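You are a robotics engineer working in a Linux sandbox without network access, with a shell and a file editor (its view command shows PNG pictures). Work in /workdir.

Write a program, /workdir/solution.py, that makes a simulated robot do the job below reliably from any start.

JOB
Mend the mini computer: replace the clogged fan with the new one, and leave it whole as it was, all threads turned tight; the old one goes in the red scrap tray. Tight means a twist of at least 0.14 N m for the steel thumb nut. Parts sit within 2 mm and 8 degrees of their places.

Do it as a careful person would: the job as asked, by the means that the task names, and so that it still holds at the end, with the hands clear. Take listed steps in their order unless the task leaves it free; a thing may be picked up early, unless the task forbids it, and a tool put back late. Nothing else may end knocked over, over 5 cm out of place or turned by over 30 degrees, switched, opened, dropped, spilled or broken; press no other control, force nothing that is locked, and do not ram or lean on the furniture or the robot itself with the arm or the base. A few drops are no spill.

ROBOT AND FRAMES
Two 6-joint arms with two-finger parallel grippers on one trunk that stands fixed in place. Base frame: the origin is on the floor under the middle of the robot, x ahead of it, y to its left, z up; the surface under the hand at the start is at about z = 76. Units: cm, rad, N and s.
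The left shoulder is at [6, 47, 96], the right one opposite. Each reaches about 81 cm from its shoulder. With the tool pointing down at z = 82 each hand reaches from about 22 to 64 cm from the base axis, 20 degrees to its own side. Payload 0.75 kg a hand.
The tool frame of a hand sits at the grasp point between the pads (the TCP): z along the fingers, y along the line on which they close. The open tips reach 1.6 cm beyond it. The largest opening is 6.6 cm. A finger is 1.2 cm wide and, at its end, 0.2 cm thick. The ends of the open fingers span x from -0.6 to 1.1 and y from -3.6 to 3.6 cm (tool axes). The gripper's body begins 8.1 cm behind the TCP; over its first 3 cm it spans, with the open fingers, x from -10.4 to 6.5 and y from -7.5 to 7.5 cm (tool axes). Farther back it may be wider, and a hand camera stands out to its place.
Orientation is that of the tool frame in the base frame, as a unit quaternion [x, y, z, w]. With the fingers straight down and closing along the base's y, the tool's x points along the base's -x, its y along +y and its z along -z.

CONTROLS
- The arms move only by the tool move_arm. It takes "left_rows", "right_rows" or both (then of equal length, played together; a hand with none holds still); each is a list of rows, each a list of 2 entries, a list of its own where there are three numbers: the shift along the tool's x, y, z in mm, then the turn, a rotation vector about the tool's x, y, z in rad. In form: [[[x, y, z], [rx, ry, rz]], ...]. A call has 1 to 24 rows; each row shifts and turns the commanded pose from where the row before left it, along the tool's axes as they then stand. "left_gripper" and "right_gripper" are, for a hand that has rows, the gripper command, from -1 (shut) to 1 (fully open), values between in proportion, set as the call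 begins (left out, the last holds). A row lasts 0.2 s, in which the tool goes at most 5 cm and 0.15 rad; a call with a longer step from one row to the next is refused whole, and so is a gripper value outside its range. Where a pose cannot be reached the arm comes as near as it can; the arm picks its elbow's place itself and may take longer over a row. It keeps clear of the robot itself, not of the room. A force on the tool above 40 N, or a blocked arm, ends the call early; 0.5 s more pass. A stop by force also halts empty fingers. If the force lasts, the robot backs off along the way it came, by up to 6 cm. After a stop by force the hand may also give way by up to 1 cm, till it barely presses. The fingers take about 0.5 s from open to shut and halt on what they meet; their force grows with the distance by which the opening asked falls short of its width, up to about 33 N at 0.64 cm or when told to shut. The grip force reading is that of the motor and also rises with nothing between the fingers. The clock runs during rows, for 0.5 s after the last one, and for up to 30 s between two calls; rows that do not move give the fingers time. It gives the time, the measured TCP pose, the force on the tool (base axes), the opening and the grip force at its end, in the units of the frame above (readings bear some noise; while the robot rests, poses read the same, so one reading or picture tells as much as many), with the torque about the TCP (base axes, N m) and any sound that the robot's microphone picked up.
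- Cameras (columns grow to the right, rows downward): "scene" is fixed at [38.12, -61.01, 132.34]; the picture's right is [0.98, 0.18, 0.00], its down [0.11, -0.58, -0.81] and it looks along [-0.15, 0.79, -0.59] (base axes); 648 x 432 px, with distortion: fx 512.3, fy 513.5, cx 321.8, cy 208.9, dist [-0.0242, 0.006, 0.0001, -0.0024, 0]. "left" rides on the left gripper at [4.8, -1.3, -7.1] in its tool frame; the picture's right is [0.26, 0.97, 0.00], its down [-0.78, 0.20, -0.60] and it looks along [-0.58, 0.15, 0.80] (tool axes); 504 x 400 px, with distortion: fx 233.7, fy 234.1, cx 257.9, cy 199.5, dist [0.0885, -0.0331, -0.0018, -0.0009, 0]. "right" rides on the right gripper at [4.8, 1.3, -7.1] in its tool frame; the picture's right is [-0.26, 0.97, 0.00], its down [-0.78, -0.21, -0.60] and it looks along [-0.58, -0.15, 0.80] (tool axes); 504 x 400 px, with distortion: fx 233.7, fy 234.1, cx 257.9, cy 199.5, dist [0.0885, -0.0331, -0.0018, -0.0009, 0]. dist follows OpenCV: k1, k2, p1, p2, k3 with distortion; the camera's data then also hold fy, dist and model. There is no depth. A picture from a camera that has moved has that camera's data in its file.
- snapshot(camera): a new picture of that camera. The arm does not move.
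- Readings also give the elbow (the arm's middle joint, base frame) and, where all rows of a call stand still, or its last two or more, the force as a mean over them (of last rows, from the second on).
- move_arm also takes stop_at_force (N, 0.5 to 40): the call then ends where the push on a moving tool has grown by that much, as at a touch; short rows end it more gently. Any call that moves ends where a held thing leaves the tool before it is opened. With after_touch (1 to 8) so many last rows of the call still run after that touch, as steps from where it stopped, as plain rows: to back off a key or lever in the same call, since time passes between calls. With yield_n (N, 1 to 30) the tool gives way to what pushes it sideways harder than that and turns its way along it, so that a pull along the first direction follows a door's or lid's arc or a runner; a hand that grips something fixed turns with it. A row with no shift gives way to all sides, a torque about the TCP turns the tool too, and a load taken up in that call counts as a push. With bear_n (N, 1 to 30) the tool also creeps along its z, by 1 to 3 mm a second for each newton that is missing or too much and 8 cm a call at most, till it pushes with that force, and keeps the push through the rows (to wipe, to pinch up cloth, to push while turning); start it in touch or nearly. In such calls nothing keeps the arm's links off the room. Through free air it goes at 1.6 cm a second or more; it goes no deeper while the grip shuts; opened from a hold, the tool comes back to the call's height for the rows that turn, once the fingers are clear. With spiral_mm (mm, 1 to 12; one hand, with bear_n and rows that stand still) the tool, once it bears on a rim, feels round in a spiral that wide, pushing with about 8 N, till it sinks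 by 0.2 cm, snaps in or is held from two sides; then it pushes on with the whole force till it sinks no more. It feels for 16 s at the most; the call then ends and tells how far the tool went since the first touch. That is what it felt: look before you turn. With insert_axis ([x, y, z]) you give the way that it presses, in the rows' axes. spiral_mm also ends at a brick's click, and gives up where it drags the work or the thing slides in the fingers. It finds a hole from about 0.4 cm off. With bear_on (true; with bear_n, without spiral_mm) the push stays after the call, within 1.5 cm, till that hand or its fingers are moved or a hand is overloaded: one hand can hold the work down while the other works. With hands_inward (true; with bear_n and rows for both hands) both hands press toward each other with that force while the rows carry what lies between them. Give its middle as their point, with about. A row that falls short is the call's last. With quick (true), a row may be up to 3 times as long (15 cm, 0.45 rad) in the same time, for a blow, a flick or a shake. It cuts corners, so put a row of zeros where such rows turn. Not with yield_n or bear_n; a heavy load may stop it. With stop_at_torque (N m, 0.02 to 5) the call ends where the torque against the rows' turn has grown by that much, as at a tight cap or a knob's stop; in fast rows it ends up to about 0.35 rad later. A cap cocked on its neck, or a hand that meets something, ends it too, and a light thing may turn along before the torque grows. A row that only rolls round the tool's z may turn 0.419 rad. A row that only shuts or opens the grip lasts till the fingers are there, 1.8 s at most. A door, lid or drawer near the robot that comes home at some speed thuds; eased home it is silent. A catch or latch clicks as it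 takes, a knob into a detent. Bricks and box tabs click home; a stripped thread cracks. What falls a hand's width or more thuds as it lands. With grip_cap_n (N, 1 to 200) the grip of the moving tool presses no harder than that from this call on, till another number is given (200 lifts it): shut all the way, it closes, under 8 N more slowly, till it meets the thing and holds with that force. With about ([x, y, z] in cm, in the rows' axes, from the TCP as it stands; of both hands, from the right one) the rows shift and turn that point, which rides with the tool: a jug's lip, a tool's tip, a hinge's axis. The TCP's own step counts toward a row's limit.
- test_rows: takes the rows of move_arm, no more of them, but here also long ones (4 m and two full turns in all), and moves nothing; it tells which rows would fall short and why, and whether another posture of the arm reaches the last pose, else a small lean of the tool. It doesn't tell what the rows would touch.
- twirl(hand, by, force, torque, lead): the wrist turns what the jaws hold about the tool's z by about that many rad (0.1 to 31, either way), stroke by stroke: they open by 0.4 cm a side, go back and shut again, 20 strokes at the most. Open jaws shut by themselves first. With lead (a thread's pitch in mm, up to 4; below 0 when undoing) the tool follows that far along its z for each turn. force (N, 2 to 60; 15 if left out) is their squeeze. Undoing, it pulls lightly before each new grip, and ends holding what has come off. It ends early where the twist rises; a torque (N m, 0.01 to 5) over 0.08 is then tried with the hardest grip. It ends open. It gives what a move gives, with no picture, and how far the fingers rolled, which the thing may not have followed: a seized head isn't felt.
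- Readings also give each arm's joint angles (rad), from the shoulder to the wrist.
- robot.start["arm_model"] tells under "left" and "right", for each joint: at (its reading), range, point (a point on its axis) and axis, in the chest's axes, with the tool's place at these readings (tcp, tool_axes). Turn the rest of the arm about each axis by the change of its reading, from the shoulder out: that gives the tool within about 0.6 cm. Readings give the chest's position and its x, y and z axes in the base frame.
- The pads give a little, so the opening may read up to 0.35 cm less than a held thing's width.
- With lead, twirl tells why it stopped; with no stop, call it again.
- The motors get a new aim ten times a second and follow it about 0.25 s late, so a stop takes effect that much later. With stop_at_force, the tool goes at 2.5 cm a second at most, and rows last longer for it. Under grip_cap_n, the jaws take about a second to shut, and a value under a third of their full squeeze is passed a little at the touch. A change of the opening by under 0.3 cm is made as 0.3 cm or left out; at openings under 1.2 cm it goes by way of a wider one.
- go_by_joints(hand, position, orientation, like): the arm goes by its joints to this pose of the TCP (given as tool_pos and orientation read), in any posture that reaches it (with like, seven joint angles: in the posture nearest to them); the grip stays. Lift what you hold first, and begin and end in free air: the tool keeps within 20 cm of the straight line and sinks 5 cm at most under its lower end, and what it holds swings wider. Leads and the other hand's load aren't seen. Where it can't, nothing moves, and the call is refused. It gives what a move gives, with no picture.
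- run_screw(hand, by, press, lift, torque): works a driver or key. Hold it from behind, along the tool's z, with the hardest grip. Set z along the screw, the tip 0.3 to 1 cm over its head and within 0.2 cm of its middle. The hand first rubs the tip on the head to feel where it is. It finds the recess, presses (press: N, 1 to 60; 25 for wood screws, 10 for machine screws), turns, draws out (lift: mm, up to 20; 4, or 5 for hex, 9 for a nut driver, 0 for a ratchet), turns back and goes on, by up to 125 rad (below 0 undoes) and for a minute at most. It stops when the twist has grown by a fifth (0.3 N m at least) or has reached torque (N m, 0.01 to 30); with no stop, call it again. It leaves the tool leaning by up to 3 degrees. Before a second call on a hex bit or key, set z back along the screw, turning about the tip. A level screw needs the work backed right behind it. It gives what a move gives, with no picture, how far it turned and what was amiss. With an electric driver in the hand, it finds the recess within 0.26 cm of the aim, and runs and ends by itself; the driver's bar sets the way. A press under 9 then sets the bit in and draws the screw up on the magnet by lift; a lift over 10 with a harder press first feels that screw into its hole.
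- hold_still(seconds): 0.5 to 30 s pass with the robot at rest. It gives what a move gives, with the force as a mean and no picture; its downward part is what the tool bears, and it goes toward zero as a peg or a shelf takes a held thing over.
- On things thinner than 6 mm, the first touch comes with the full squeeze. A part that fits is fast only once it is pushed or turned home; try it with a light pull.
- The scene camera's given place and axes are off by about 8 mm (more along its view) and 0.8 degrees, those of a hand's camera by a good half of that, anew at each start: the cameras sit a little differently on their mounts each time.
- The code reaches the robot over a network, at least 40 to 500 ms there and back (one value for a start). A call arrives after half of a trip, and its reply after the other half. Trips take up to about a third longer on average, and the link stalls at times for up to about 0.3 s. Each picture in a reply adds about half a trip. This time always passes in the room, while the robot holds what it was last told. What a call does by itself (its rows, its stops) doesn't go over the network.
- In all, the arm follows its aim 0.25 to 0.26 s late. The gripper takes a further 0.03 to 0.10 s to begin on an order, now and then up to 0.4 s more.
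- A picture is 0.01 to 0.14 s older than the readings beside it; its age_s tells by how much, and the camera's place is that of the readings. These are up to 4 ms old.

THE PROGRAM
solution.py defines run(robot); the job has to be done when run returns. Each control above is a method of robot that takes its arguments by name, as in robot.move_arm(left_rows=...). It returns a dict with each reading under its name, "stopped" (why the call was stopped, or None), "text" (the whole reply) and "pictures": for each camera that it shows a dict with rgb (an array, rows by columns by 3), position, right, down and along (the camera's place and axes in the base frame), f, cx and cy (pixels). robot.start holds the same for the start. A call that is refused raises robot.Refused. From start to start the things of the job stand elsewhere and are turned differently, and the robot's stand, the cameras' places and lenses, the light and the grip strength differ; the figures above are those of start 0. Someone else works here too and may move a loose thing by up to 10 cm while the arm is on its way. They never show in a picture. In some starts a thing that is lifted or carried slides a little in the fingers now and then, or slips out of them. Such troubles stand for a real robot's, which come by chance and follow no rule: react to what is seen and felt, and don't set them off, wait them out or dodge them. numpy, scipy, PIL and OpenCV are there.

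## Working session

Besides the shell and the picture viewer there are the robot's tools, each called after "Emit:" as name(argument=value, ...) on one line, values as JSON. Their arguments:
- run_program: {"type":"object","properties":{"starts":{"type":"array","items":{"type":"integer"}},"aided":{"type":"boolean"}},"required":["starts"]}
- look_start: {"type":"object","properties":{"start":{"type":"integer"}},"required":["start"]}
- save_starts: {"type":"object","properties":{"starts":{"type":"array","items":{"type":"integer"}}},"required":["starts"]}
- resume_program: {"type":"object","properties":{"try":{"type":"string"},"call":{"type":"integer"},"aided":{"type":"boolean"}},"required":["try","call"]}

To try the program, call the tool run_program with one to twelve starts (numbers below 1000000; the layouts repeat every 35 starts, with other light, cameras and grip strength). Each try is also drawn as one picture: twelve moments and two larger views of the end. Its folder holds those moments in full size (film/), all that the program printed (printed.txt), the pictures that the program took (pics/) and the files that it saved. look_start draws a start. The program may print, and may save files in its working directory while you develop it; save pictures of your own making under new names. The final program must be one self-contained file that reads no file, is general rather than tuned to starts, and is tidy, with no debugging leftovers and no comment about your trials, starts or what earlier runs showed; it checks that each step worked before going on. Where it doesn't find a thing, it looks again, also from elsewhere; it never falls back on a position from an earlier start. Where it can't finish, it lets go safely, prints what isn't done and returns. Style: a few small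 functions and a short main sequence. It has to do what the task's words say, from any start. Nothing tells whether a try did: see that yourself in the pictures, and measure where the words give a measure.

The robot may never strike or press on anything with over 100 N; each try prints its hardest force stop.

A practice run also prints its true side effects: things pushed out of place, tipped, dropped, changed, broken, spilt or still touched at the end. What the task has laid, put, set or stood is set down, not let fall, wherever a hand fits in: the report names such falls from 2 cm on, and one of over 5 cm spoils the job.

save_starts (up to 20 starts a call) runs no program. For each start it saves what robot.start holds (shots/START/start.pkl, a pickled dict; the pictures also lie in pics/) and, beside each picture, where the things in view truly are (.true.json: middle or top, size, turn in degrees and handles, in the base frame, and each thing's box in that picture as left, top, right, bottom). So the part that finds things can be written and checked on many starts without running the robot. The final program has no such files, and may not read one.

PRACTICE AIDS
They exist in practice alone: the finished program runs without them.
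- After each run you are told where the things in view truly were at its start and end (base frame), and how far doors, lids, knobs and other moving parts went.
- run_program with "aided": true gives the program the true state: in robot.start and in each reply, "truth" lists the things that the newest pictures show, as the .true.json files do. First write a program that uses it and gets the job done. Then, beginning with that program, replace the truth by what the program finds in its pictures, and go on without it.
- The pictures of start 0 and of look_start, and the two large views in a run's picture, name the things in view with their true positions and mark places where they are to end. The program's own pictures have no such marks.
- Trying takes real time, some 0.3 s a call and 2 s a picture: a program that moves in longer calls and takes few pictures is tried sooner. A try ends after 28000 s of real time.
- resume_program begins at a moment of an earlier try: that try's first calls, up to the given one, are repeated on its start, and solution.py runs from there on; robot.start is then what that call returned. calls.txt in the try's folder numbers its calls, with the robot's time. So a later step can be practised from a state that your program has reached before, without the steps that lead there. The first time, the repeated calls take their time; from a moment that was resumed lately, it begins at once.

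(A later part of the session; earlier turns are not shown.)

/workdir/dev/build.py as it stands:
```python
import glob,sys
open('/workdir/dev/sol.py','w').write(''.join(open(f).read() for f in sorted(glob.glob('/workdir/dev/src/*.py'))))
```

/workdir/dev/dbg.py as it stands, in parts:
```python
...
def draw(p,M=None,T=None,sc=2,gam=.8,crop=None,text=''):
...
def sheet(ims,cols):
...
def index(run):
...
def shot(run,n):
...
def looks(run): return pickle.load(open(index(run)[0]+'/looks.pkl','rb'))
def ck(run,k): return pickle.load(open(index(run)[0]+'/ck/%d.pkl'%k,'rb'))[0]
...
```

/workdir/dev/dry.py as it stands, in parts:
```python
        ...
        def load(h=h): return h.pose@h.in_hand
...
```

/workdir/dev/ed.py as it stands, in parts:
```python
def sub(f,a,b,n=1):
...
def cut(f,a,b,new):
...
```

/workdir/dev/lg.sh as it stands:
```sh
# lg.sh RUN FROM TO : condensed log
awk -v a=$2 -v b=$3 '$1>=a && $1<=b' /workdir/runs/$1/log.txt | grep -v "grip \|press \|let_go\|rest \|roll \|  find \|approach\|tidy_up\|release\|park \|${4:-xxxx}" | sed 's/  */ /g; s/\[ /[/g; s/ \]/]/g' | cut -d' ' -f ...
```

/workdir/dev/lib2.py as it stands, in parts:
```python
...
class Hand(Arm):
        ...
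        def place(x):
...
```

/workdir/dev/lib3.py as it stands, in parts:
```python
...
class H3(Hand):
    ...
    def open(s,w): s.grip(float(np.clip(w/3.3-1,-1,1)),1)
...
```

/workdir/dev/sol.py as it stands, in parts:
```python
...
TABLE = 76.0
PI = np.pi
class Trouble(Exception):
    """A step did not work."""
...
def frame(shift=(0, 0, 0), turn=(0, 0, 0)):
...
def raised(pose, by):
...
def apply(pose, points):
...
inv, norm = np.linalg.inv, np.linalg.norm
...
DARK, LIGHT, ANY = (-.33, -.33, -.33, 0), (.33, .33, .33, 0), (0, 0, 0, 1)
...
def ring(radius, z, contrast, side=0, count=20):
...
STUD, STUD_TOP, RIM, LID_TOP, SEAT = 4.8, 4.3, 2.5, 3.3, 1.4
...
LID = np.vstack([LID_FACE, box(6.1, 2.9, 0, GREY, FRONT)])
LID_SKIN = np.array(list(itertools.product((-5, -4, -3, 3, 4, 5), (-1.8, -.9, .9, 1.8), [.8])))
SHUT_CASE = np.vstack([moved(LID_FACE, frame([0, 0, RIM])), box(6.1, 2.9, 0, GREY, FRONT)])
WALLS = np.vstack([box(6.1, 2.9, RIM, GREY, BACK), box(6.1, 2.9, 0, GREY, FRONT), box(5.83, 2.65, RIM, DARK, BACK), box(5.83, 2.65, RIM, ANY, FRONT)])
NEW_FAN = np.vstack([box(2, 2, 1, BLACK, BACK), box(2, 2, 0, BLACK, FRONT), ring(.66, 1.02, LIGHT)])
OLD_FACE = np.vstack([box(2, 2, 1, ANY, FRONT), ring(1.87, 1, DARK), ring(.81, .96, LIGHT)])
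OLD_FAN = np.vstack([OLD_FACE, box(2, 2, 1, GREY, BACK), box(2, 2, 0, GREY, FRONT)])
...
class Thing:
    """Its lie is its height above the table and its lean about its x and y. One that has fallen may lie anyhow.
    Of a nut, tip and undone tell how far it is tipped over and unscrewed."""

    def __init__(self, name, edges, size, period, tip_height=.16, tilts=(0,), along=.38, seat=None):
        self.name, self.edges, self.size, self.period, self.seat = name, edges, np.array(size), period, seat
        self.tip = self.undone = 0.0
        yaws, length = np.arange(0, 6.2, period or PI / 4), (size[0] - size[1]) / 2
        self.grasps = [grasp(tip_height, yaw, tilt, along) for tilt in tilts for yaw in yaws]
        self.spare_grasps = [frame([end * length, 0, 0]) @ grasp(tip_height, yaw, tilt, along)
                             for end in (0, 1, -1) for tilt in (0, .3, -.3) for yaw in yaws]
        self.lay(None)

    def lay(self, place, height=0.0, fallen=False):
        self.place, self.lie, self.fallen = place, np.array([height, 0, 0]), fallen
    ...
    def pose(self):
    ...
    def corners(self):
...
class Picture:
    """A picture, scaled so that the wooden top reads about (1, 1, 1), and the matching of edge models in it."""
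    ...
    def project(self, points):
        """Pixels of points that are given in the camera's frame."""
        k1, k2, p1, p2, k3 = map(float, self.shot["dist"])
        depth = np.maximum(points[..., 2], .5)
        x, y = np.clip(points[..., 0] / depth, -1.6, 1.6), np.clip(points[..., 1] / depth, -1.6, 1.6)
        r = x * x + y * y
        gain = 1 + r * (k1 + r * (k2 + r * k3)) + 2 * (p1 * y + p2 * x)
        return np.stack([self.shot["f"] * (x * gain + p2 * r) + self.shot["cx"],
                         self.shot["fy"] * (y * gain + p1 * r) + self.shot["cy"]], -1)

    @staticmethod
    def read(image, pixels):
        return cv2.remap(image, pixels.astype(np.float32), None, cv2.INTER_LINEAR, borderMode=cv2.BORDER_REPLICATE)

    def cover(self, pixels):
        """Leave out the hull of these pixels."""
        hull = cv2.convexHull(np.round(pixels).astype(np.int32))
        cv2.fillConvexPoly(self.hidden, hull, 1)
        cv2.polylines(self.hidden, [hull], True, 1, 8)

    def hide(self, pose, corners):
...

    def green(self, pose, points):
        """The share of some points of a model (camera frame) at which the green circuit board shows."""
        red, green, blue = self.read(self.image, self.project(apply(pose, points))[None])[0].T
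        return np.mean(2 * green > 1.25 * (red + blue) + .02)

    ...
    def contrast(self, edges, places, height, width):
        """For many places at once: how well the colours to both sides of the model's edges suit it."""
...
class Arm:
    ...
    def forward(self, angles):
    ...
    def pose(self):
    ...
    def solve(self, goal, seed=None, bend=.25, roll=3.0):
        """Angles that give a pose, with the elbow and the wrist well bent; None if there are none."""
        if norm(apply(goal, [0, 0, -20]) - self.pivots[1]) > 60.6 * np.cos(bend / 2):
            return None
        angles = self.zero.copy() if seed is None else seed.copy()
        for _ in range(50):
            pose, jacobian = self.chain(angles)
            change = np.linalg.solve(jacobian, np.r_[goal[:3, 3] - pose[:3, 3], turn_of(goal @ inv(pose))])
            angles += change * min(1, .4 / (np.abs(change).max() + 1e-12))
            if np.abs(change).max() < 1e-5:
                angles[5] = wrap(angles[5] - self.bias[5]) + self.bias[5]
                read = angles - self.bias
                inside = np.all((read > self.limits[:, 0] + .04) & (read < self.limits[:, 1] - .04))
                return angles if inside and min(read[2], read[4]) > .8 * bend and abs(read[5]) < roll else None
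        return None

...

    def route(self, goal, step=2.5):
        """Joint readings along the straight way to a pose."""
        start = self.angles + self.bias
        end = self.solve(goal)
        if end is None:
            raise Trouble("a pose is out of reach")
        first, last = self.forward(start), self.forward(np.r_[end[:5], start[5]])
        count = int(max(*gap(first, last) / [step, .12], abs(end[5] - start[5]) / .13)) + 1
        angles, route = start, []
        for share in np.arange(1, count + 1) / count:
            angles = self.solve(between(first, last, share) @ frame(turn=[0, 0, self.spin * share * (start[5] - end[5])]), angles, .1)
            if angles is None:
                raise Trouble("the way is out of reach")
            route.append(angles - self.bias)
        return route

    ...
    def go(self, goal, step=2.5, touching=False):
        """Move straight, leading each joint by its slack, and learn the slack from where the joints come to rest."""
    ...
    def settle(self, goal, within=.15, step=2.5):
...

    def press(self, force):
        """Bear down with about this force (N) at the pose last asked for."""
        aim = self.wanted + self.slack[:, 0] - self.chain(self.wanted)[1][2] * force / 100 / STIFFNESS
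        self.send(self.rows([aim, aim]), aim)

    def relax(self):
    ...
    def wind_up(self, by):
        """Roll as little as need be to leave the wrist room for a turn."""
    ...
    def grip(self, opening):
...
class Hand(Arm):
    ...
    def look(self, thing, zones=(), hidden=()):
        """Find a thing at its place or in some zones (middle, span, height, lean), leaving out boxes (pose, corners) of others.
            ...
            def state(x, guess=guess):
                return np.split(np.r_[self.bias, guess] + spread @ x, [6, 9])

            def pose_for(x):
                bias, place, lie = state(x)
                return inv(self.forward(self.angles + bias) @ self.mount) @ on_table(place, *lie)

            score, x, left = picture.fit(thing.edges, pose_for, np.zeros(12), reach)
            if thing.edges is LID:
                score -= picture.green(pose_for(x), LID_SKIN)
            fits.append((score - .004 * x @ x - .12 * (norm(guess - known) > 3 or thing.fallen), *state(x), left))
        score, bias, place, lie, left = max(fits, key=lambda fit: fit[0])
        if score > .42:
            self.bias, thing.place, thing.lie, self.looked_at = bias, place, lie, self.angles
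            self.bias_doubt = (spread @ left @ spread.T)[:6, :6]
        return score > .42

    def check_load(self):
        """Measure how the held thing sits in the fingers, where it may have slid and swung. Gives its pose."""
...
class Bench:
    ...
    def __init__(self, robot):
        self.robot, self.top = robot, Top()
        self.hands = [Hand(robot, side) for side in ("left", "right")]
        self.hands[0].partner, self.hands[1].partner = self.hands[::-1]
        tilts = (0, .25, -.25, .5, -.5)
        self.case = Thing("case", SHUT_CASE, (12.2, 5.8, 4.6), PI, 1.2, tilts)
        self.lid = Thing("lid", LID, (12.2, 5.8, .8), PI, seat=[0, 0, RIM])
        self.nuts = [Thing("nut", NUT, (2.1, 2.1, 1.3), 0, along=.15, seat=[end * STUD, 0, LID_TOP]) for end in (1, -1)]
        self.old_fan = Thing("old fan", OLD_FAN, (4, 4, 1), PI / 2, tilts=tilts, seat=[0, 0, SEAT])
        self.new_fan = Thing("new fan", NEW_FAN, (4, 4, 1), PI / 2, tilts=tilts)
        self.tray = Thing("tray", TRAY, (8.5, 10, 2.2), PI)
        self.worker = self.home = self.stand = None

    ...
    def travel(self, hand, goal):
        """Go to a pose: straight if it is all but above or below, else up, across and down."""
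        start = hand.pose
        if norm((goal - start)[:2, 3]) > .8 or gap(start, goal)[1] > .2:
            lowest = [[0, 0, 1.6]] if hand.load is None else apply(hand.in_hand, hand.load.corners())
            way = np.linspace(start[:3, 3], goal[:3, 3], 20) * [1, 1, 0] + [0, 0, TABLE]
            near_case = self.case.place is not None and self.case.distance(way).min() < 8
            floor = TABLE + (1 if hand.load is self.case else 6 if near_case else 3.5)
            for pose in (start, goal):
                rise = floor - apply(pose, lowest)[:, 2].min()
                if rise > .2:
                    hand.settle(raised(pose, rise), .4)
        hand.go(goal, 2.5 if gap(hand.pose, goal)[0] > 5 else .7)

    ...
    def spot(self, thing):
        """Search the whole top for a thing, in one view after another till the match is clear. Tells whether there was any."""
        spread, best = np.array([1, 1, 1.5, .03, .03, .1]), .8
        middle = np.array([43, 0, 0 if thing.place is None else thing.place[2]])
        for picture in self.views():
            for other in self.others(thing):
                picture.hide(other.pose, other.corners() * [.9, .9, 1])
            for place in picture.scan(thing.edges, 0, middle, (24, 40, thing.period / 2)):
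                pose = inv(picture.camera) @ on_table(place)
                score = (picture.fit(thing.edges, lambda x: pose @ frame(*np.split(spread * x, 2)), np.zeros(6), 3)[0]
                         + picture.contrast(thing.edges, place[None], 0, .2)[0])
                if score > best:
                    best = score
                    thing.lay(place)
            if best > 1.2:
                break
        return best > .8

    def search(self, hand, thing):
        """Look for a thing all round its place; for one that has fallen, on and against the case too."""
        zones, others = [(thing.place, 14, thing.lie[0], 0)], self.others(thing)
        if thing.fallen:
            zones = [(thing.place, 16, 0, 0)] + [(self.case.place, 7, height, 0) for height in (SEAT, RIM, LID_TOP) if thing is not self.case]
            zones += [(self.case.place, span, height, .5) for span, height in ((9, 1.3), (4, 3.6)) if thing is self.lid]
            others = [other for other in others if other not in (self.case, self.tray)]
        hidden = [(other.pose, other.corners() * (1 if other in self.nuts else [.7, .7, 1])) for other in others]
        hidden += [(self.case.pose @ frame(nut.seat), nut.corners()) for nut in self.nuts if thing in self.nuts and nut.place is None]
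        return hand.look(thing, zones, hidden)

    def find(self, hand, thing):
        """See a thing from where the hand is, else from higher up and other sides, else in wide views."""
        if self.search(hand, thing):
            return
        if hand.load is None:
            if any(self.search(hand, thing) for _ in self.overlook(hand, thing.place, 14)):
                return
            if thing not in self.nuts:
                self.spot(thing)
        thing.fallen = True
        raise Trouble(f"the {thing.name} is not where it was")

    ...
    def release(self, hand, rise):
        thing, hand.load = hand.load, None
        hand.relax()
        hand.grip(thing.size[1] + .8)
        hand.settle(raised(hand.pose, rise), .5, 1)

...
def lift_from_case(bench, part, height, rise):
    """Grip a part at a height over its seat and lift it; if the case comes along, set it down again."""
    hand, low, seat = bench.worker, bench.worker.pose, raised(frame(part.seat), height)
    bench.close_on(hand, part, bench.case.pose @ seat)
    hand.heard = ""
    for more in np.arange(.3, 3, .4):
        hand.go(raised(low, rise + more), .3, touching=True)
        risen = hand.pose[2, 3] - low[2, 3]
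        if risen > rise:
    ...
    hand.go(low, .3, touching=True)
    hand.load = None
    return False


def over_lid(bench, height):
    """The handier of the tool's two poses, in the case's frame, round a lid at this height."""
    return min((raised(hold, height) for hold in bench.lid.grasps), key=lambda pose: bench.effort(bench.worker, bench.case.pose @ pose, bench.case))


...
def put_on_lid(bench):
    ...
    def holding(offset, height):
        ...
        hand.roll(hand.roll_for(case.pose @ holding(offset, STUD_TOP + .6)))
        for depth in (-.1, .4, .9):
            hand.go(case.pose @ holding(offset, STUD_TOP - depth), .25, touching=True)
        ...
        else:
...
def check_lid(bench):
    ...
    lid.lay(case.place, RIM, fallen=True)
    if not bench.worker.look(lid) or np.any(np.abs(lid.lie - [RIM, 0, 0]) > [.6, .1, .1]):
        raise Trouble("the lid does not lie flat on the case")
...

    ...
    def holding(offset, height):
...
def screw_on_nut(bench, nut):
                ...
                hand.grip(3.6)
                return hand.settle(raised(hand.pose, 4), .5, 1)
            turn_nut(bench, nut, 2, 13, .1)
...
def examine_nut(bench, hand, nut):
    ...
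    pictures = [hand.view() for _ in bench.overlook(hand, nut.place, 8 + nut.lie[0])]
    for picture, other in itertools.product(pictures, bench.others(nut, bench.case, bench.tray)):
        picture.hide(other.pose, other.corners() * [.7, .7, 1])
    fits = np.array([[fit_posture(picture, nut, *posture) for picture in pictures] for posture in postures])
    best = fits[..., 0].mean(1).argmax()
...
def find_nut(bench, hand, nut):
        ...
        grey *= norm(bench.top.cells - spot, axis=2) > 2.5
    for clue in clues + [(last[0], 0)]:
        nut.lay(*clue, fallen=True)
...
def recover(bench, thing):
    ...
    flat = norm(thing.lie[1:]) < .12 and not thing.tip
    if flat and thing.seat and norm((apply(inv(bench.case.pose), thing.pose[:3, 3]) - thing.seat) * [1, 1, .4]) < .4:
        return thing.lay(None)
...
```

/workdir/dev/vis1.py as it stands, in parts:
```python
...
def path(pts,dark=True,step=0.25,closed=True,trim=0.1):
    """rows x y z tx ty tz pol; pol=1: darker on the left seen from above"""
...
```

```bash
cd /workdir/dev; cat > t30.py <<'E'
import glob,re,numpy as np
np.set_printoptions(precision=2,suppress=True,linewidth=200)
for f in sorted(glob.glob('/workdir/runs/05[2-6]*/log.txt')+glob.glob('/workdir/runs/048*/log.txt')):
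    L=open(f).read().split('\n');seq=None
    for i,l in enumerate(L):
        if 'STEP 6' in l: seq=[]
        if 'STEP 7' in l: seq=None
        if seq is not None and ' load ' in l and 'lid' in l and 'err' in l:
            v=[np.array(x.split(),float) for x in re.findall(r'\[([^\]]*)\]',l)]
            seq.append('%.1f/%.1f'%(v[1][2]-76,v[1][2]-v[2][2]-76))
        if seq is not None and 'check_lid' in l:
            v=[np.array(x.split(),float) for x in re.findall(r'\[([^\]]*)\]',L[i+1])]
            if len(v)>3: print(f.split('/')[3][:3]+f.split('/')[3][9:],len(seq),' '.join(seq[-4:]),'| %.2f true %.1f'%(v[1][0],v[1][0]-v[2][2]),v[1][1:])
            seq=[]
E
python t30.py
```

```text
0520 4 5.4/5.5 4.4/4.5 3.8/4.0 3.4/3.4 | 2.42 true 2.6 [0.   0.01]
05225 12 4.8/4.6 4.5/4.5 4.0/4.0 3.5/3.4 | 2.48 true 2.6 [0.01 0.01]
05228 4 5.2/5.2 4.4/4.4 3.8/3.9 3.5/3.5 | 2.51 true 2.6 [0. 0.]
05229 9 5.4/5.5 4.2/4.3 4.1/4.2 3.4/3.4 | 2.45 true 2.6 [-0.   -0.01]
05231 4 5.3/5.5 4.3/4.5 3.8/3.9 3.3/3.4 | 2.40 true 2.6 [ 0.   -0.01]
05232 4 5.5/5.4 4.2/4.2 4.0/3.9 3.4/3.3 | 2.48 true 2.6 [-0.01 -0.01]
05233 4 5.6/5.5 4.3/4.3 4.1/4.1 3.6/3.7 | 2.46 true 2.6 [-0.   -0.02]
05234 4 5.6/5.7 4.4/4.4 4.1/4.2 3.4/3.4 | 2.45 true 2.6 [ 0.   -0.01]
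05536 4 5.3/5.3 4.5/4.7 4.0/4.2 3.4/3.6 | 2.42 true 2.6 [0.02 0.  ]
05537 4 5.7/5.7 4.3/4.4 3.8/3.8 3.2/3.2 | 2.43 true 2.6 [ 0.   -0.02]
05539 4 5.4/5.4 4.3/4.2 3.7/3.7 3.3/3.2 | 2.49 true 2.6 [-0.01 -0.02]
05541 4 5.5/5.5 4.6/4.6 3.8/3.9 3.5/3.5 | 2.52 true 2.6 [ 0.01 -0.  ]
05551 4 5.6/5.5 4.7/4.7 4.0/4.1 3.8/3.8 | 2.44 true 2.6 [-0.01 -0.02]
05553 4 5.5/5.5 4.4/4.5 4.0/3.9 3.6/3.7 | 2.45 true 2.6 [-0.01 -0.  ]
05560 4 5.5/5.6 4.5/4.7 4.0/4.2 3.4/3.5 | 2.43 true 2.6 [ 0.   -0.01]
05565 4 5.5/5.4 4.4/4.4 4.1/4.1 3.5/3.5 | 2.46 true 2.6 [0.01 0.  ]
05567 4 5.4/5.5 4.6/4.7 3.9/4.0 3.4/3.5 | 2.44 true 2.6 [-0.01 -0.  ]
05638 4 5.1/5.2 4.5/4.6 3.8/3.9 3.4/3.4 | 2.43 true 2.6 [0.   0.01]
05640 4 5.7/5.8 4.7/4.7 4.0/4.1 3.7/3.7 | 2.77 true 3.3 [0.03 0.01]
05642 12 5.1/5.1 4.6/4.7 4.3/4.3 3.5/3.6 | 2.42 true 2.6 [0.   0.01]
05643 4 5.5/5.5 4.4/4.4 3.8/3.8 3.4/3.3 | 2.47 true 2.6 [0.   0.02]
05644 5 5.3/5.1 4.2/4.2 4.2/4.2 3.7/3.7 | 2.41 true 2.6 [-0.01 -0.03]
05645 4 5.1/5.1 4.2/4.3 3.8/3.8 3.4/3.4 | 2.45 true 2.6 [-0.01 -0.02]
05646 4 5.5/5.5 4.3/4.3 3.9/3.8 3.4/3.4 | 2.46 true 2.6 [0.   0.01]
05647 4 5.2/5.3 4.3/4.3 3.8/4.0 3.3/3.3 | 2.45 true 2.6 [0.01 0.  ]
05648 4 4.9/5.1 4.4/4.6 4.1/4.2 3.2/3.3 | 2.46 true 2.6 [0.   0.01]
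05650 4 5.3/5.3 4.2/4.3 3.8/3.8 3.4/3.4 | 2.50 true 2.6 [ 0.01 -0.  ]
05652 12 5.0/4.9 4.5/4.6 3.9/3.9 3.5/3.7 | 2.75 true 3.3 [-0.01  0.01]
```

```bash
cd /workdir/dev; cat > t31.py <<'E'
from dbg import *
import re
for run in ('056_start40','056_start52','056_start50','056_start44','056_start42'):
    L=open(index(run)[0]+'/log.txt').read().split('\n')
    n=[int(l.split()[0]) for l in L if 'check_lid' in l][0]
    b=ck(run,7);h=b.worker
    print(run,n)
    for g in pickle.load(open(index(run)[0]+'/gos.pkl','rb')):
        if n-12<=g['n']<=n: print(g['n'],g['touching'],'wanted',h.forward(g['wanted']+h.bias)[:3,3],'end',h.forward(g['end']+h.bias)[:3,3])
E
python t31.py; grep -h "load .* lid" ../runs/056_start52/log.txt ../runs/056_start42/log.txt | cut -c1-150 | tail -28;  python pv.py 0.5 3 056_start40:468 056_start40:475 056_start40:480
```

```text
056_start40 479
469 True wanted [35.98  4.84 81.66] end [35.9   4.87 81.92]
471 True wanted [35.92  4.79 81.13] end [35.89  4.89 81.19]
473 True wanted [35.92  4.8  80.63] end [36.02  4.75 80.87]
475 True wanted [36.01  4.76 79.53] end [36.05  4.7  80.47]
478 False wanted [36.06  4.7  84.47] end [36.17  4.59 84.48]
056_start52 514
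504 True wanted [44.91 14.57 81.74] end [44.96 14.56 81.84]
506 True wanted [44.93 14.61 81.22] end [44.92 14.59 81.22]
508 True wanted [44.91 14.6  80.73] end [44.97 14.62 80.82]
510 True wanted [44.96 14.62 79.63] end [45.09 14.52 80.59]
513 False wanted [45.08 14.5  84.58] end [45.15 14.37 84.77]
056_start50 498
488 True wanted [35.36  5.28 82.18] end [35.36  5.42 81.95]
490 True wanted [35.37  5.28 81.68] end [35.39  5.3  81.52]
492 True wanted [35.33  5.26 81.17] end [35.34  5.23 81.2 ]
494 True wanted [35.34  5.23 80.07] end [35.44  5.36 80.26]
497 False wanted [35.45  5.33 84.26] end [35.52  5.28 84.18]
056_start44 527
517 True wanted [40.5  13.67 82.22] end [40.43 13.7  82.31]
519 True wanted [40.46 13.67 82.04] end [40.47 13.66 82.35]
521 True wanted [40.47 13.67 81.55] end [40.48 13.58 81.84]
523 True wanted [40.48 13.58 80.47] end [40.5  13.63 80.69]
526 False wanted [40.42 13.71 84.77] end [40.31 13.81 84.77]
056_start42 510
500 True wanted [37.48  5.47 82.26] end [37.53  5.49 82.5 ]
502 True wanted [37.48  5.47 81.76] end [37.47  5.47 82.14]
504 True wanted [37.48  5.46 81.26] end [37.51  5.55 81.35]
506 True wanted [37.51  5.55 80.15] end [37.52  5.54 80.47]
509 False wanted [37.55  5.58 84.47] end [37.49  5.65 84.65]
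 336  540.4     load left lid s 0.88 n 206 [0.37 0.01 1.8 ] at [40.84 27.92 79.6 ] tilt 0.4 err [ 0.34 -0.18  0.1 ] 1.1 tilt 1
 467  746.8 load left lid s 0.91 n 207 [0.47 0.02 1.75] at [44.78 14.21 81.31] tilt 0.5 err [ 0.48 -0.09  0.01] -0.1 tilt 1
 478  757.8 load left lid s 0.91 n 207 [0.49 0.01 1.72] at [45.21 14.   80.44] tilt 0.2 err [ 0.41 -0.2  -0.16] -0.2 tilt 0
 480  759.7 load left lid s 0.92 n 207 [0.49 0.01 1.73] at [45.31 13.92 80.12] tilt 0.4 err [ 0.41 -0.18 -0.18] -0.2 tilt 0
 482  761.6 load left lid s 0.92 n 207 [0.48 0.01 1.73] at [45.41 13.84 80.05] tilt 0.5 err [ 0.41 -0.26 -0.15] -0.3 tilt 0
 487  767.4 load left lid s 0.92 n 207 [0.47 0.02 1.74] at [44.9 14.2 80.9] tilt 1.0 err [ 0.4 -0.2 -0.1] -0.7 tilt 1
 492  772.6 load left lid s 0.91 n 207 [0.48 0.01 1.73] at [45.27 13.97 80.65] tilt 0.5 err [ 0.47 -0.33  0.05] -0.4 tilt 0
 494  774.7 load left lid s 0.91 n 207 [0.48 0.01 1.73] at [45.34 13.83 80.24] tilt 0.7 err [ 0.44 -0.27  0.04] -0.3 tilt 0
 496  776.8 load left lid s 0.92 n 207 [0.48 0.01 1.73] at [45.35 13.86 80.15] tilt 0.5 err [ 0.45 -0.24 -0.05] -0.4 tilt 0
 501  782.9 load left lid s 0.92 n 207 [0.47 0.02 1.74] at [44.82 14.11 80.95] tilt 1.6 err [ 0.42 -0.19  0.05] -0.7 tilt 1
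 506  788.1 load left lid s 0.91 n 207 [0.48 0.01 1.72] at [45.19 13.9  80.52] tilt 0.2 err [ 0.39 -0.3  -0.08] -0.3 tilt 0
 508  790.0 load left lid s 0.92 n 207 [0.48 0.01 1.73] at [45.16 13.93 79.89] tilt 0.0 err [ 0.46 -0.27 -0.01] -0.2 tilt 0
 510  791.7 load left lid s 0.93 n 207 [0.48 0.01 1.73] at [45.22 13.96 79.5 ] tilt 0.2 err [ 0.42 -0.24 -0.2 ] -0.4 tilt 0
 329  561.5     load left lid s 0.82 n 214 [0.45 0.01 1.87] at [37.84 19.16 79.58] tilt 0.3 err [-0.16  0.16 -0.02] -1.1 tilt 0
 465  810.5 load left lid s 0.83 n 211 [0.34 0.02 1.74] at [37.24  5.51 81.04] tilt 0.3 err [ 0.04  0.21 -0.06] -0.8 tilt 1
 472  818.9 load left lid s 0.84 n 211 [0.34 0.02 1.75] at [37.66  5.07 80.6 ] tilt 0.5 err [ 0.06  0.27 -0.2 ] -0.8 tilt 1
 474  821.1 load left lid s 0.85 n 211 [0.34 0.02 1.74] at [37.58  5.17 80.07] tilt 0.4 err [ 0.08  0.27 -0.13] -0.8 tilt 1
 476  823.3 load left lid s 0.86 n 210 [0.33 0.01 1.74] at [37.61  5.14 79.99] tilt 0.7 err [ 0.01  0.24 -0.21] -0.8 tilt 0
 480  828.5 load left lid s 0.85 n 210 [0.33 0.01 1.74] at [37.19  5.54 80.83] tilt 1.0 err [-0.01  0.34 -0.17] -1.0 tilt 1
 485  834.5 load left lid s 0.83 n 210 [0.33 0.01 1.74] at [37.55  5.32 80.6 ] tilt 0.4 err [ 0.05  0.32 -0.2 ] -0.9 tilt 0
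 487  836.7 load left lid s 0.86 n 210 [0.33 0.01 1.74] at [37.76  5.2  80.08] tilt 0.3 err [ 0.06  0.4  -0.12] -0.8 tilt 1
 489  838.9 load left lid s 0.86 n 210 [0.33 0.01 1.74] at [37.71  5.14 79.96] tilt 0.5 err [ 0.01  0.24 -0.24] -0.8 tilt 0
 493  844.1 load left lid s 0.85 n 210 [0.32 0.01 1.74] at [37.42  5.41 81.08] tilt 1.7 err [ 0.12  0.21 -0.02] -1.1 tilt 1
 502  854.2 load left lid s 0.84 n 209 [0.32 0.01 1.74] at [37.55  5.18 80.64] tilt 0.2 err [ 0.05  0.28 -0.06] -1.0 tilt 1
 504  856.4 load left lid s 0.86 n 209 [0.33 0.01 1.74] at [37.48  5.17 80.29] tilt 0.2 err [ 0.08  0.17 -0.01] -0.9 tilt 1
 506  858.8 load left lid s 0.86 n 209 [0.33 0.01 1.73] at [37.52  5.25 79.49] tilt 0.2 err [ 0.02  0.25 -0.11] -0.9 tilt 1
```

View /workdir/dev/o.png

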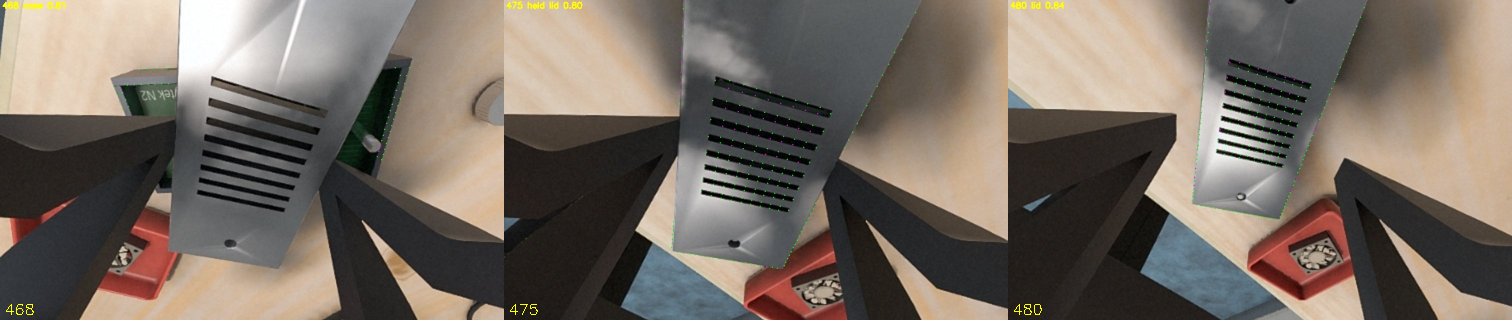

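```bash
cd /workdir/dev; cat > t32.py <<'E'
from dbg import *
import itertools
ring_pts=np.array([[r*np.cos(a),r*np.sin(a),.9] for r in (1.1,1.5) for a in np.arange(12)*PI/6+r])
corner=np.array([[a*x,b*y,1] for a in (1,-1) for b in (1,-1) for x,y in ((1.85,1.1),(1.1,1.85))])
res={}
for d in sorted(glob.glob('/workdir/runs/05[256]_*')):
    run=os.path.basename(d)
    try: L=looks(run)
    except Exception: continue
    for n,text,sh,cam,T,truth in L:
        if 'fan' in text and 'held' not in text and float(text.split()[-1])>.42:
            try: p=Picture(shot(run,n))
            except Exception: continue
            name=text[:7];pose=cam@T
            t=[x for x in truth if x['name']=={'old fan':'clogged fan','new fan':'new fan'}[name] and 'centre' in x]
            ok=bool(t) and norm(np.array(t[0]['centre'][:2])-pose[:2,3])<2
            v=p.read(p.image,p.project(apply(T,ring_pts))[None])[0];c=p.read(p.image,p.project(apply(T,corner))[None])[0]
            res.setdefault((name,ok),[]).append((np.median(v.mean(1)),np.median(c.mean(1)),np.mean(v.mean(1)<.45),p.green(T,ring_pts),float(text.split()[-1])))
for k,v in res.items():
    v=np.array(v);print(k,len(v));print(np.percentile(v,[0,2,10,50,90,98,100],axis=0).T)
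E
python t32.py
```

```text
('old fan', np.True_) 124
[[0.19 0.22 0.29 0.44 0.56 0.68 0.8 ]
 [0.24 0.28 0.35 0.48 0.59 0.68 0.76]
 [0.   0.1  0.33 0.5  0.82 1.   1.  ]
 [0.   0.   0.   0.   0.   0.   0.  ]
 [0.48 0.57 0.66 0.76 0.83 0.86 0.89]]
('new fan', np.True_) 187
[[0.04 0.05 0.07 0.12 0.21 0.26 0.31]
 [0.1  0.12 0.15 0.26 0.41 0.53 0.71]
 [0.62 0.82 0.92 1.   1.   1.   1.  ]
 [0.   0.   0.   0.   0.   0.   0.  ]
 [0.58 0.66 0.74 0.83 0.91 0.93 0.95]]
('old fan', np.False_) 11
[[0.06 0.07 0.08 0.14 0.17 0.18 0.18]
 [0.2  0.2  0.2  0.22 0.3  0.33 0.34]
 [0.96 0.97 1.   1.   1.   1.   1.  ]
 [0.   0.   0.   0.   0.   0.   0.  ]
 [0.5  0.5  0.51 0.62 0.77 0.81 0.82]]
('new fan', np.False_) 13
[[0.05 0.05 0.06 0.18 0.58 0.76 0.81]
 [0.15 0.16 0.22 0.33 0.46 0.73 0.81]
 [0.04 0.1  0.32 0.92 0.92 0.95 0.96]
 [0.   0.11 0.47 0.75 0.83 0.86 0.88]
 [0.43 0.43 0.44 0.55 0.68 0.69 0.69]]
```

```bash
cd /workdir/dev; sed -i 's/append((np.median(v.mean(1)),np.median(c.mean(1)),np.mean(v.mean(1)<.45),p.green(T,ring_pts),float(text.split()\[-1\])))/append((np.percentile(v.mean(1),60),np.percentile(v.mean(1),70),np.median(v[:,0]),np.median(v.mean(1))\/np.median(c.mean(1)),np.median(v.mean(1))\/(np.median(c.mean(1))+.3),np.mean(v.mean(1)<.22)))/' t32.py; python t32.py
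```

```text
('old fan', np.True_) 124
[[0.22 0.25 0.32 0.48 0.63 0.73 0.85]
 [0.24 0.28 0.38 0.55 0.69 0.79 0.89]
 [0.17 0.2  0.27 0.41 0.52 0.64 0.83]
 [0.66 0.72 0.79 0.92 1.05 1.15 1.28]
 [0.33 0.37 0.45 0.56 0.67 0.74 0.75]
 [0.   0.   0.08 0.17 0.32 0.5  0.58]]
('new fan', np.True_) 187
[[0.06 0.06 0.08 0.14 0.24 0.34 0.41]
 [0.06 0.07 0.09 0.16 0.27 0.36 0.48]
 [0.03 0.04 0.06 0.1  0.18 0.23 0.27]
 [0.22 0.27 0.33 0.44 0.65 0.79 0.89]
 [0.1  0.12 0.14 0.21 0.3  0.39 0.46]
 [0.12 0.35 0.54 0.88 1.   1.   1.  ]]
('old fan', np.False_) 11
[[0.07 0.07 0.08 0.17 0.19 0.2  0.2 ]
 [0.08 0.08 0.1  0.18 0.21 0.22 0.22]
 [0.05 0.05 0.06 0.12 0.15 0.16 0.16]
 [0.27 0.27 0.3  0.65 0.75 0.79 0.79]
 [0.12 0.13 0.13 0.28 0.31 0.33 0.33]
 [0.71 0.71 0.71 0.79 0.96 0.96 0.96]]
('new fan', np.False_) 13
[[0.09 0.09 0.1  0.23 0.61 0.78 0.82]
 [0.16 0.16 0.17 0.27 0.62 0.78 0.82]
 [0.03 0.03 0.03 0.14 0.41 0.62 0.68]
 [0.22 0.23 0.25 0.94 1.2  1.34 1.38]
 [0.1  0.1  0.11 0.41 0.71 0.8  0.82]
 [0.   0.   0.01 0.54 0.88 0.91 0.92]]
```

```bash
cd /workdir/dev; cp -r src src_056; cat > p57.py <<'E'
from ed import *
# colour checks
sub('b','''LID_SKIN = np.array(list(itertools.product((-5, -4, -3, 3, 4, 5), (-1.8, -.9, .9, 1.8), [.8])))
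''','''LID_SKIN = np.array(list(itertools.product((-5, -4, -3, 3, 4, 5), (-1.8, -.9, .9, 1.8), [.8])))
VENTS = np.array(list(itertools.product((-2.1, 2.1), (-1.8, 1.8), [LID_TOP])))
BLADES = np.vstack([ring(1.1, .9, ANY, 0, 11), ring(1.5, .9, ANY, 0, 13)])[:, :3]
''')
sub('b','''    Of a nut, tip and undone tell how far it is tipped over and unscrewed."""

    def __init__(self, name, edges, size, period, tip_height=.16, tilts=(0,), along=.38, seat=None):
        self.name, self.edges, self.size, self.period, self.seat = name, edges, np.array(size), period, seat
''','''    Its skin is the points at which its colour is checked. Of a nut, tip and undone tell how far it is tipped over and unscrewed."""

    def __init__(self, name, edges, size, period, tip_height=.16, tilts=(0,), along=.38, seat=None, skin=None, dusty=False):
        self.name, self.edges, self.size, self.period = name, edges, np.array(size), period
        self.seat, self.skin, self.dusty = seat, skin, dusty
''')
cut('c','    def green(self','    @staticmethod\n    def response','''    def off_colour(self, thing, pose):
        """How much of the skin of a thing at a pose (camera frame) is green like the circuit board, or black in place of dusty."""
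        if thing.skin is None:
            return 0
        pixels = self.project(apply(pose, thing.skin))[None]
        red, green, blue = self.read(self.image, pixels)[0].T + self.read(self.hidden, pixels)[0]
        return np.mean(2 * green > 1.25 * (red + blue) + .02) + thing.dusty * max(0, 2 * np.mean(red + green + blue < .66) - 1)

''')
sub('e','''            if thing.edges is LID:
                score -= picture.green(pose_for(x), LID_SKIN)
''','''            score -= picture.off_colour(thing, pose_for(x))
''')
sub('g','PI, seat=[0, 0, RIM])','PI, seat=[0, 0, RIM], skin=LID_SKIN)')
sub('g','tilts=tilts, seat=[0, 0, SEAT])','tilts=tilts, seat=[0, 0, SEAT], skin=BLADES, dusty=True)')
sub('g','NEW_FAN, (4, 4, 1), PI / 2, tilts=tilts)','NEW_FAN, (4, 4, 1), PI / 2, tilts=tilts, skin=BLADES)')
sub('g','''                         + picture.contrast(thing.edges, place[None], 0, .2)[0])''','''                         + picture.contrast(thing.edges, place[None], 0, .2)[0] - picture.off_colour(thing, pose))''')
# decoys
cut('g','    def search(self','    def find(self','''    def decoys(self, thing):
        """Boxes (pose, corners) of what might be taken for a thing. One that has fallen may lie in the case or the tray."""
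        others = self.others(thing, *(self.case, self.tray) * thing.fallen)
        boxes = [(other.pose, other.corners() * (1 if other in self.nuts else [.7, .7, 1])) for other in others]
        if thing in self.nuts:
            boxes += [(self.case.pose @ frame(nut.seat), nut.corners()) for nut in self.nuts if nut.place is None]
            boxes += [(self.case.pose, VENTS)] * (self.lid.place is None)
        return boxes

    def search(self, hand, thing):
        """Look for a thing all round its place; for one that has fallen, on and against the case too."""
        zones = [(thing.place, 14, thing.lie[0], 0)]
        if thing.fallen:
            zones = [(thing.place, 16, 0, 0)] + [(self.case.place, 7, height, 0) for height in (SEAT, RIM, LID_TOP) if thing is not self.case]
            zones += [(self.case.place, span, height, .5) for span, height in ((9, 1.3), (4, 3.6)) if thing is self.lid]
        return hand.look(thing, zones, self.decoys(thing))

''')
sub('h','''    for picture, other in itertools.product(pictures, bench.others(nut, bench.case, bench.tray)):
        picture.hide(other.pose, other.corners() * [.7, .7, 1])
''','''    for picture, decoy in itertools.product(pictures, bench.decoys(nut)):
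        picture.hide(*decoy)
''')
sub('h','for clue in clues + [(last[0], 0)]:','for clue in clues + [last, (last[0], 0)][last[1] < 1:]:') if 0 else None
sub('h','for clue in clues + [(last[0], 0)]:','for clue in clues + [(last[0], height) for height in {last[1], 0}]:')
# lid
cut('h','        for depth in (-.1, .4, .9):','        hand.relax()\n        hand.settle(raised(hand.pose, STUD_TOP + .6','''        for height in (STUD_TOP + .1, STUD_TOP - .4, STUD_TOP - .9, RIM - .2):
            hand.go(case.pose @ holding(offset, height), .25, touching=True)
            ends = apply(hand.check_load(), [[STUD, 0, 0], [-STUD, 0, 0]])[:, 2] - TABLE
            if ends.max() > max(height, RIM) + .45:
                break
        else:
            bench.release(hand, 4)
            return check_lid(bench)
''')
sub('h','np.any(np.abs(lid.lie - [RIM, 0, 0]) > [.6, .1, .1])','lid.lie[0] > RIM + .15 or norm(lid.lie[1:]) > .1')
sub('h','- thing.seat) * [1, 1, .4]) < .4:','- thing.seat) * [1, 1, .4 if thing in bench.nuts else 1]) < .4:')
# escape from the limits
sub('d','''        end = self.solve(goal)
        if end is None:
            raise Trouble("a pose is out of reach")''','''        end = self.solve(goal, bend=.1 if goal[2, 3] > self.pose[2, 3] + 1 else .25)
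        if end is None:
            raise Trouble("a pose is out of reach")''')
sub('h','''            hand.load = None
        if hand.load is None and hand.pose[2, 3] < TABLE + 10:
            hand.relax()
            hand.grip(hand.opening + 1)
''','''            hand.load = None
        low = hand.load is None and hand.pose[2, 3] < TABLE + 10
        if low:
            hand.relax()
            hand.grip(hand.opening + 1)
        hand.wind_up(0)
        if low:
''')
E
python p57.py; python build.py; grep -n "def let_go" -A16 sol.py; cat ed.py; python - <<'E'
from dbg import *
b=ck('056_start49',6);print(b.hands[0].pivots)
E
```

```text
1386:def let_go(bench):
1387-    """After trouble: note what has slipped away, and lift the empty hands clear."""
1388-    for hand in bench.hands:
1389-        if hand.load and abs(hand.opening - hand.load.size[1]) > .6:
1390-            hand.load.lay(place_of(hand.pose @ hand.in_hand), fallen=True)
1391-            hand.load = None
1392-        low = hand.load is None and hand.pose[2, 3] < TABLE + 10
1393-        if low:
1394-            hand.relax()
1395-            hand.grip(hand.opening + 1)
1396-        hand.wind_up(0)
1397-        if low:
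1398-            hand.go(raised(hand.pose @ frame([0, 0, -3]), 3), 1)
1399-
1400-
1401-def fit_posture(picture, nut, tip, yaw):
1402-    """The score, x and y of a nut that is tipped in a given way."""
def sub(f,a,b,n=1):
    f='/workdir/dev/src/'+[x for x in __import__('os').listdir('/workdir/dev/src') if x.startswith(f)][0];s=open(f).read()
    assert s.count(a)>=1,('missing',a)
    assert n==0 or s.count(a)==n,('count',s.count(a),a)
    open(f,'w').write(s.replace(a,b))
def cut(f,a,b,new):
    f='/workdir/dev/src/'+[x for x in __import__('os').listdir('/workdir/dev/src') if x.startswith(f)][0];s=open(f).read()
    i=s.index(a);j=s.index(b,i+1) if b else len(s);open(f,'w').write(s[:i]+new+s[j:])
[[  6.    46.99  91.18]
 [  6.    46.99  95.98]
 [ 13.96  37.09 123.8 ]
 [ 26.47  21.54 125.07]
 [ 32.73  13.77 125.7 ]
 [ 32.64  13.88 115.23]]
```

```bash
cd /workdir/dev; cat > p58.py <<'E'
from ed import *
sub('d','''        end = self.solve(goal, bend=.1 if goal[2, 3] > self.pose[2, 3] + 1 else .25)
''','''        end = self.solve(goal, roll=max(3, abs(self.angles[5]) + .03))
''')
sub('d','''                inside = np.all((read > self.limits[:, 0] + .04) & (read < self.limits[:, 1] - .04))
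''','''                inside = np.all(((read > self.limits[:, 0] + .04) & (read < self.limits[:, 1] - .04))[:5])
''')
sub('d','''    def route(self''','''    def above(self, pose, rise):
        """A raised pose, drawn in toward the shoulder if the arm is too short for it."""
        wrist = apply(raised(pose, rise), [0, 0, -20]) - self.pivots[1]
        return frame([*wrist[:2] * min(0, 59.8 / norm(wrist) - 1), rise]) @ pose

    def route(self''')
sub('d','''    def press(self''','''    def lift(self, rise):
        self.settle(self.above(self.pose, rise), .5, 1)

    def press(self''')
sub('h','''        low = hand.load is None and hand.pose[2, 3] < TABLE + 10
        if low:
            hand.relax()
            hand.grip(hand.opening + 1)
        hand.wind_up(0)
        if low:
            hand.go(raised(hand.pose @ frame([0, 0, -3]), 3), 1)
''','''        if hand.load is None and hand.pose[2, 3] < TABLE + 10:
            hand.relax()
            hand.grip(hand.opening + 1)
            hand.go(hand.above(hand.pose @ frame([0, 0, -3]), 3), 1)
''')
sub('h','return hand.settle(raised(hand.pose, 4), .5, 1)','return hand.lift(4)')
sub('h','    hand.settle(raised(hand.pose, 4), .5, 1)','    hand.lift(4)')
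sub('g','hand.settle(raised(hand.pose, rise), .5, 1)','hand.lift(rise)')
sub('g','hand.settle(raised(pose, rise), .4)','hand.settle(hand.above(pose, rise), .4)')
E
python p58.py; python build.py; cat > t33.py <<'E'
from dbg import *
import wrap,sol
calls=pickle.load(open('/workdir/runs/056_start49/calls.pkl','rb'))
b=ck('056_start49',5)
new=object.__new__(Bench)
class R: pass
for n,name,h,a in calls:
    if n in (379,441,445,500) and name=='look':
        t=a[0];t.skin=BLADES;t.dusty=t.name=='old fan'
        def snap(h=h,n=n):
            p=Picture(shot('056_start49',n));p.camera=h.pose@h.mount;return p
        h.snapshot=snap
        print(n,t.name,h.look(*a),t.place,t.lie)
E
python t33.py; sh lg.sh 056_start45 330 470 "look .* True s 0.[6789]" 130 | head -70
```

```text
379 old fan True [38.17 11.97 -2.62] [-0.05  0.02 -0.01]
441 new fan False [37.15 12.45  0.57] [0. 0. 0.]
445 new fan False [46.15  5.07  0.9 ] [-0.  0.  0.]
500 new fan False [50.48 18.6   0.33] [-0. -0.  0.]
346 lift_from_case old fan 0 1.7
348 !! move_arm ['heard: pop'] None ['heard']
358 PRINT scrap old fan: a pose is out of reach
360 !! move_arm [] stopped in row 9 (left hand): the held thing left the tool; the commanded pose is now the measured one []
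360 PRINT scrap old fan: stopped in row 9 (left hand): the held thing left the tool; the commanded pose is now the measured one
363 recover old fan
366 take left old fan [-0. -0.03 1.93]
370 look left old fan True s 0.53 n 105 [41.46 -1.3 -2.35] err [0.86 0.4 -0.] 1.5 tilt 180 tool [-0.22 0.03 7.43]
372 look left old fan True s 0.53 n 105 [41.49 -1.31 -2.35] err [0.89 0.39 0.] 1.2 tilt 180 tool [-0.04 -0.18 3.15]
374 look left old fan True s 0.48 n 105 [41.47 -1.3 -2.35] err [0.87 0.4 0.] 1.4 tilt 180 tool [-0.15 -0.1 1.95]
384 set_down left [52.66 6.65 -2.63] 0.4
385 load left old fan s 0.62 n 76 [0.4 0. 1.84] at [52.69 6.76 79.39] tilt 1.0 err [0.69 0.46 0.09] 0.8 tilt 180
391 === STEP 5 fit_new_fan
391 take_upright new fan
391 pass_on new fan left
391 take left new fan [0. 0.43 1.99]
413 set_down left [43. 28. 5.24]
414 load left new fan s 0.83 n 50 [0.67 0.01 2.02] at [43. 27.87 79.62] tilt 0.1 err [0.4 0.37 -0.28] 1.3 tilt 1
420 take left new fan [-0. -0.38 1.76]
436 load left new fan s 0.74 n 52 [0.49 -0. 1.71] at [36.12 8.11 80.69] tilt 0.2 err [0.62 0.31 -0.11] 0.6 tilt 0
450 !! move_arm ['heard: snap'] None ['heard']
454 === STEP 6 put_on_lid
454 bring_case_near 
455 find left case
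456 take_upright lid 
456 take left lid [0.38 0. 1.76]
```

```bash
cd /workdir/dev; cat > t34.py <<'E'
from dbg import *
ims=[]
for d in sorted(glob.glob('/workdir/runs/0[45]*')):
    run=os.path.basename(d)
    try: L=looks(run)
    except Exception: continue
    for n,text,sh,cam,T,truth in L:
        if text.startswith('old fan') and float(text.split()[-1])>.42:
            try: p=Picture(shot(run,n))
            except Exception: continue
            pose=cam@T
            t=[x for x in truth if x['name']=='clogged fan' and 'centre' in x]
            ok=bool(t) and norm(np.array(t[0]['centre'][:2])-pose[:2,3])<2
            v=p.read(p.image,p.project(apply(T,BLADES))[None])[0];s=np.mean(v.sum(1)<.66)
            if ok and (s>.4 or t[0]['tilt']>100):
                print(run,n,text,t[0]['tilt'],'%.2f'%s,'%.2f'%np.median(v.mean(1)))
                if len(ims)<12 and n%2: ims.append(cv2.resize(draw(p,OLD_FAN,T,2,crop=70,text='%d %.2f'%(n,s)),(250,250)))
sheet(ims,6)
E
python t34.py | tail -40
```

```text
048_start15 349 old fan 0.75 0 0.42 0.26
048_start26 368 old fan 0.73 0 0.54 0.20
052_start0 419 old fan 0.70 0 0.42 0.23
052_start27 347 old fan 0.64 0 0.42 0.25
052_start27 357 old fan 0.64 0 0.54 0.19
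052_start27 359 old fan 0.69 0 0.54 0.21
052_start27 361 old fan 0.67 0 0.67 0.19
052_start27 363 old fan 0.69 0 0.58 0.18
052_start27 365 old fan 0.67 0 0.79 0.15
052_start27 378 old fan 0.75 0 0.46 0.27
052_start34 362 old fan 0.61 0 0.46 0.23
052_start34 371 old fan 0.73 0 0.50 0.21
052_start34 373 old fan 0.72 0 0.67 0.19
052_start34 387 old fan 0.78 0 0.54 0.20
053_start18 518 old fan 0.86 0 0.46 0.24
055_start65 350 old fan 0.78 0 0.42 0.29
055_start65 368 old fan 0.80 0 0.46 0.27
056_start45 366 old fan 0.64 180 0.00 0.60
056_start45 370 old fan 0.53 180 0.54 0.21
056_start45 372 old fan 0.53 180 0.71 0.14
056_start45 374 old fan 0.48 180 0.75 0.11
056_start45 391 old fan 0.71 180 0.42 0.25
056_start48 368 old fan 0.71 0 0.62 0.19
056_start48 396 old fan 0.74 0 0.50 0.21
056_start50 369 old fan 0.75 0 0.42 0.26
```

View /workdir/dev/o.png

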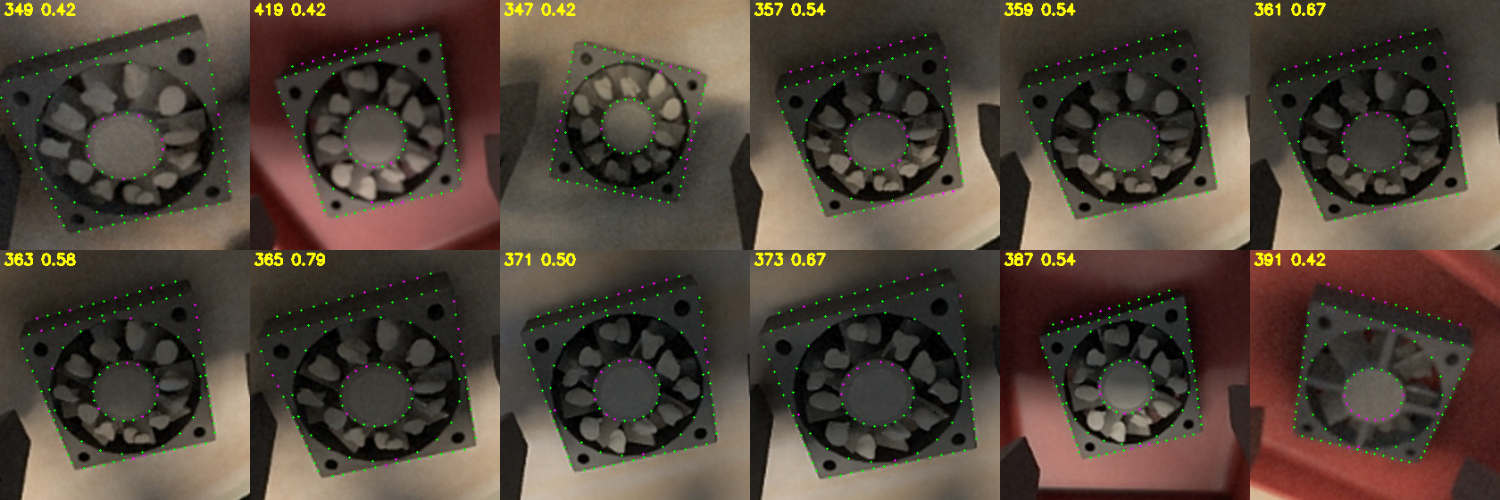

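```bash
cd /workdir/dev; cat > t35.py <<'E'
from dbg import *
HUB=np.vstack([ring(.4,1,ANY,0,7)])[:,:3]
res={}
for d in sorted(glob.glob('/workdir/runs/05*')+glob.glob('/workdir/runs/048*')):
    run=os.path.basename(d)
    try: L=looks(run)
    except Exception: continue
    for n,text,sh,cam,T,truth in L:
        if 'fan' in text and 'held' not in text and float(text.split()[-1])>.42:
            try: p=Picture(shot(run,n))
            except Exception: continue
            name=text[:7];pose=cam@T
            t=[x for x in truth if x['name']=={'old fan':'clogged fan','new fan':'new fan'}[name] and 'centre' in x]
            ok=bool(t) and norm(np.array(t[0]['centre'][:2])-pose[:2,3])<2
            v=p.read(p.image,p.project(apply(T,BLADES))[None])[0].mean(1);c=p.read(p.image,p.project(apply(T,HUB))[None])[0].mean(1)
            res.setdefault((name,ok),[]).append((np.median(c)/np.median(v),np.median(c)/np.percentile(v,70),np.mean(v<np.median(c)/3),np.mean(v<np.median(c)/2.5)))
for k,v in res.items():
    v=np.array(v);print(k,len(v));print(np.percentile(v,[0,2,10,50,90,98,100],axis=0).T)
E
python t35.py
```

```text
('old fan', np.True_) 166
[[1.05 1.1  1.25 1.77 2.34 2.68 3.48]
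 [0.89 0.95 0.99 1.33 1.83 2.22 2.4 ]
 [0.   0.04 0.12 0.21 0.35 0.45 0.58]
 [0.   0.12 0.17 0.29 0.46 0.57 0.67]]
('new fan', np.True_) 265
[[ 5.84  6.63  7.3  10.04 14.97 21.46 24.25]
 [ 4.85  5.1   5.51  7.38 10.27 15.9  17.03]
 [ 0.83  0.88  0.92  1.    1.    1.    1.  ]
 [ 0.92  0.92  0.96  1.    1.    1.    1.  ]]
('old fan', np.False_) 11
[[ 6.31  6.46  7.04  7.87 11.39 15.91 17.04]
 [ 4.33  4.34  4.39  6.31  8.8  10.29 10.66]
 [ 0.92  0.92  0.92  0.96  1.    1.    1.  ]
 [ 0.96  0.96  0.96  1.    1.    1.    1.  ]]
('new fan', np.False_) 13
[[0.96 0.96 0.97 1.46 1.9  2.92 3.24]
 [0.77 0.8  0.9  1.04 1.24 1.97 2.19]
 [0.   0.   0.   0.25 0.46 0.52 0.54]
 [0.   0.   0.01 0.25 0.46 0.58 0.62]]
```

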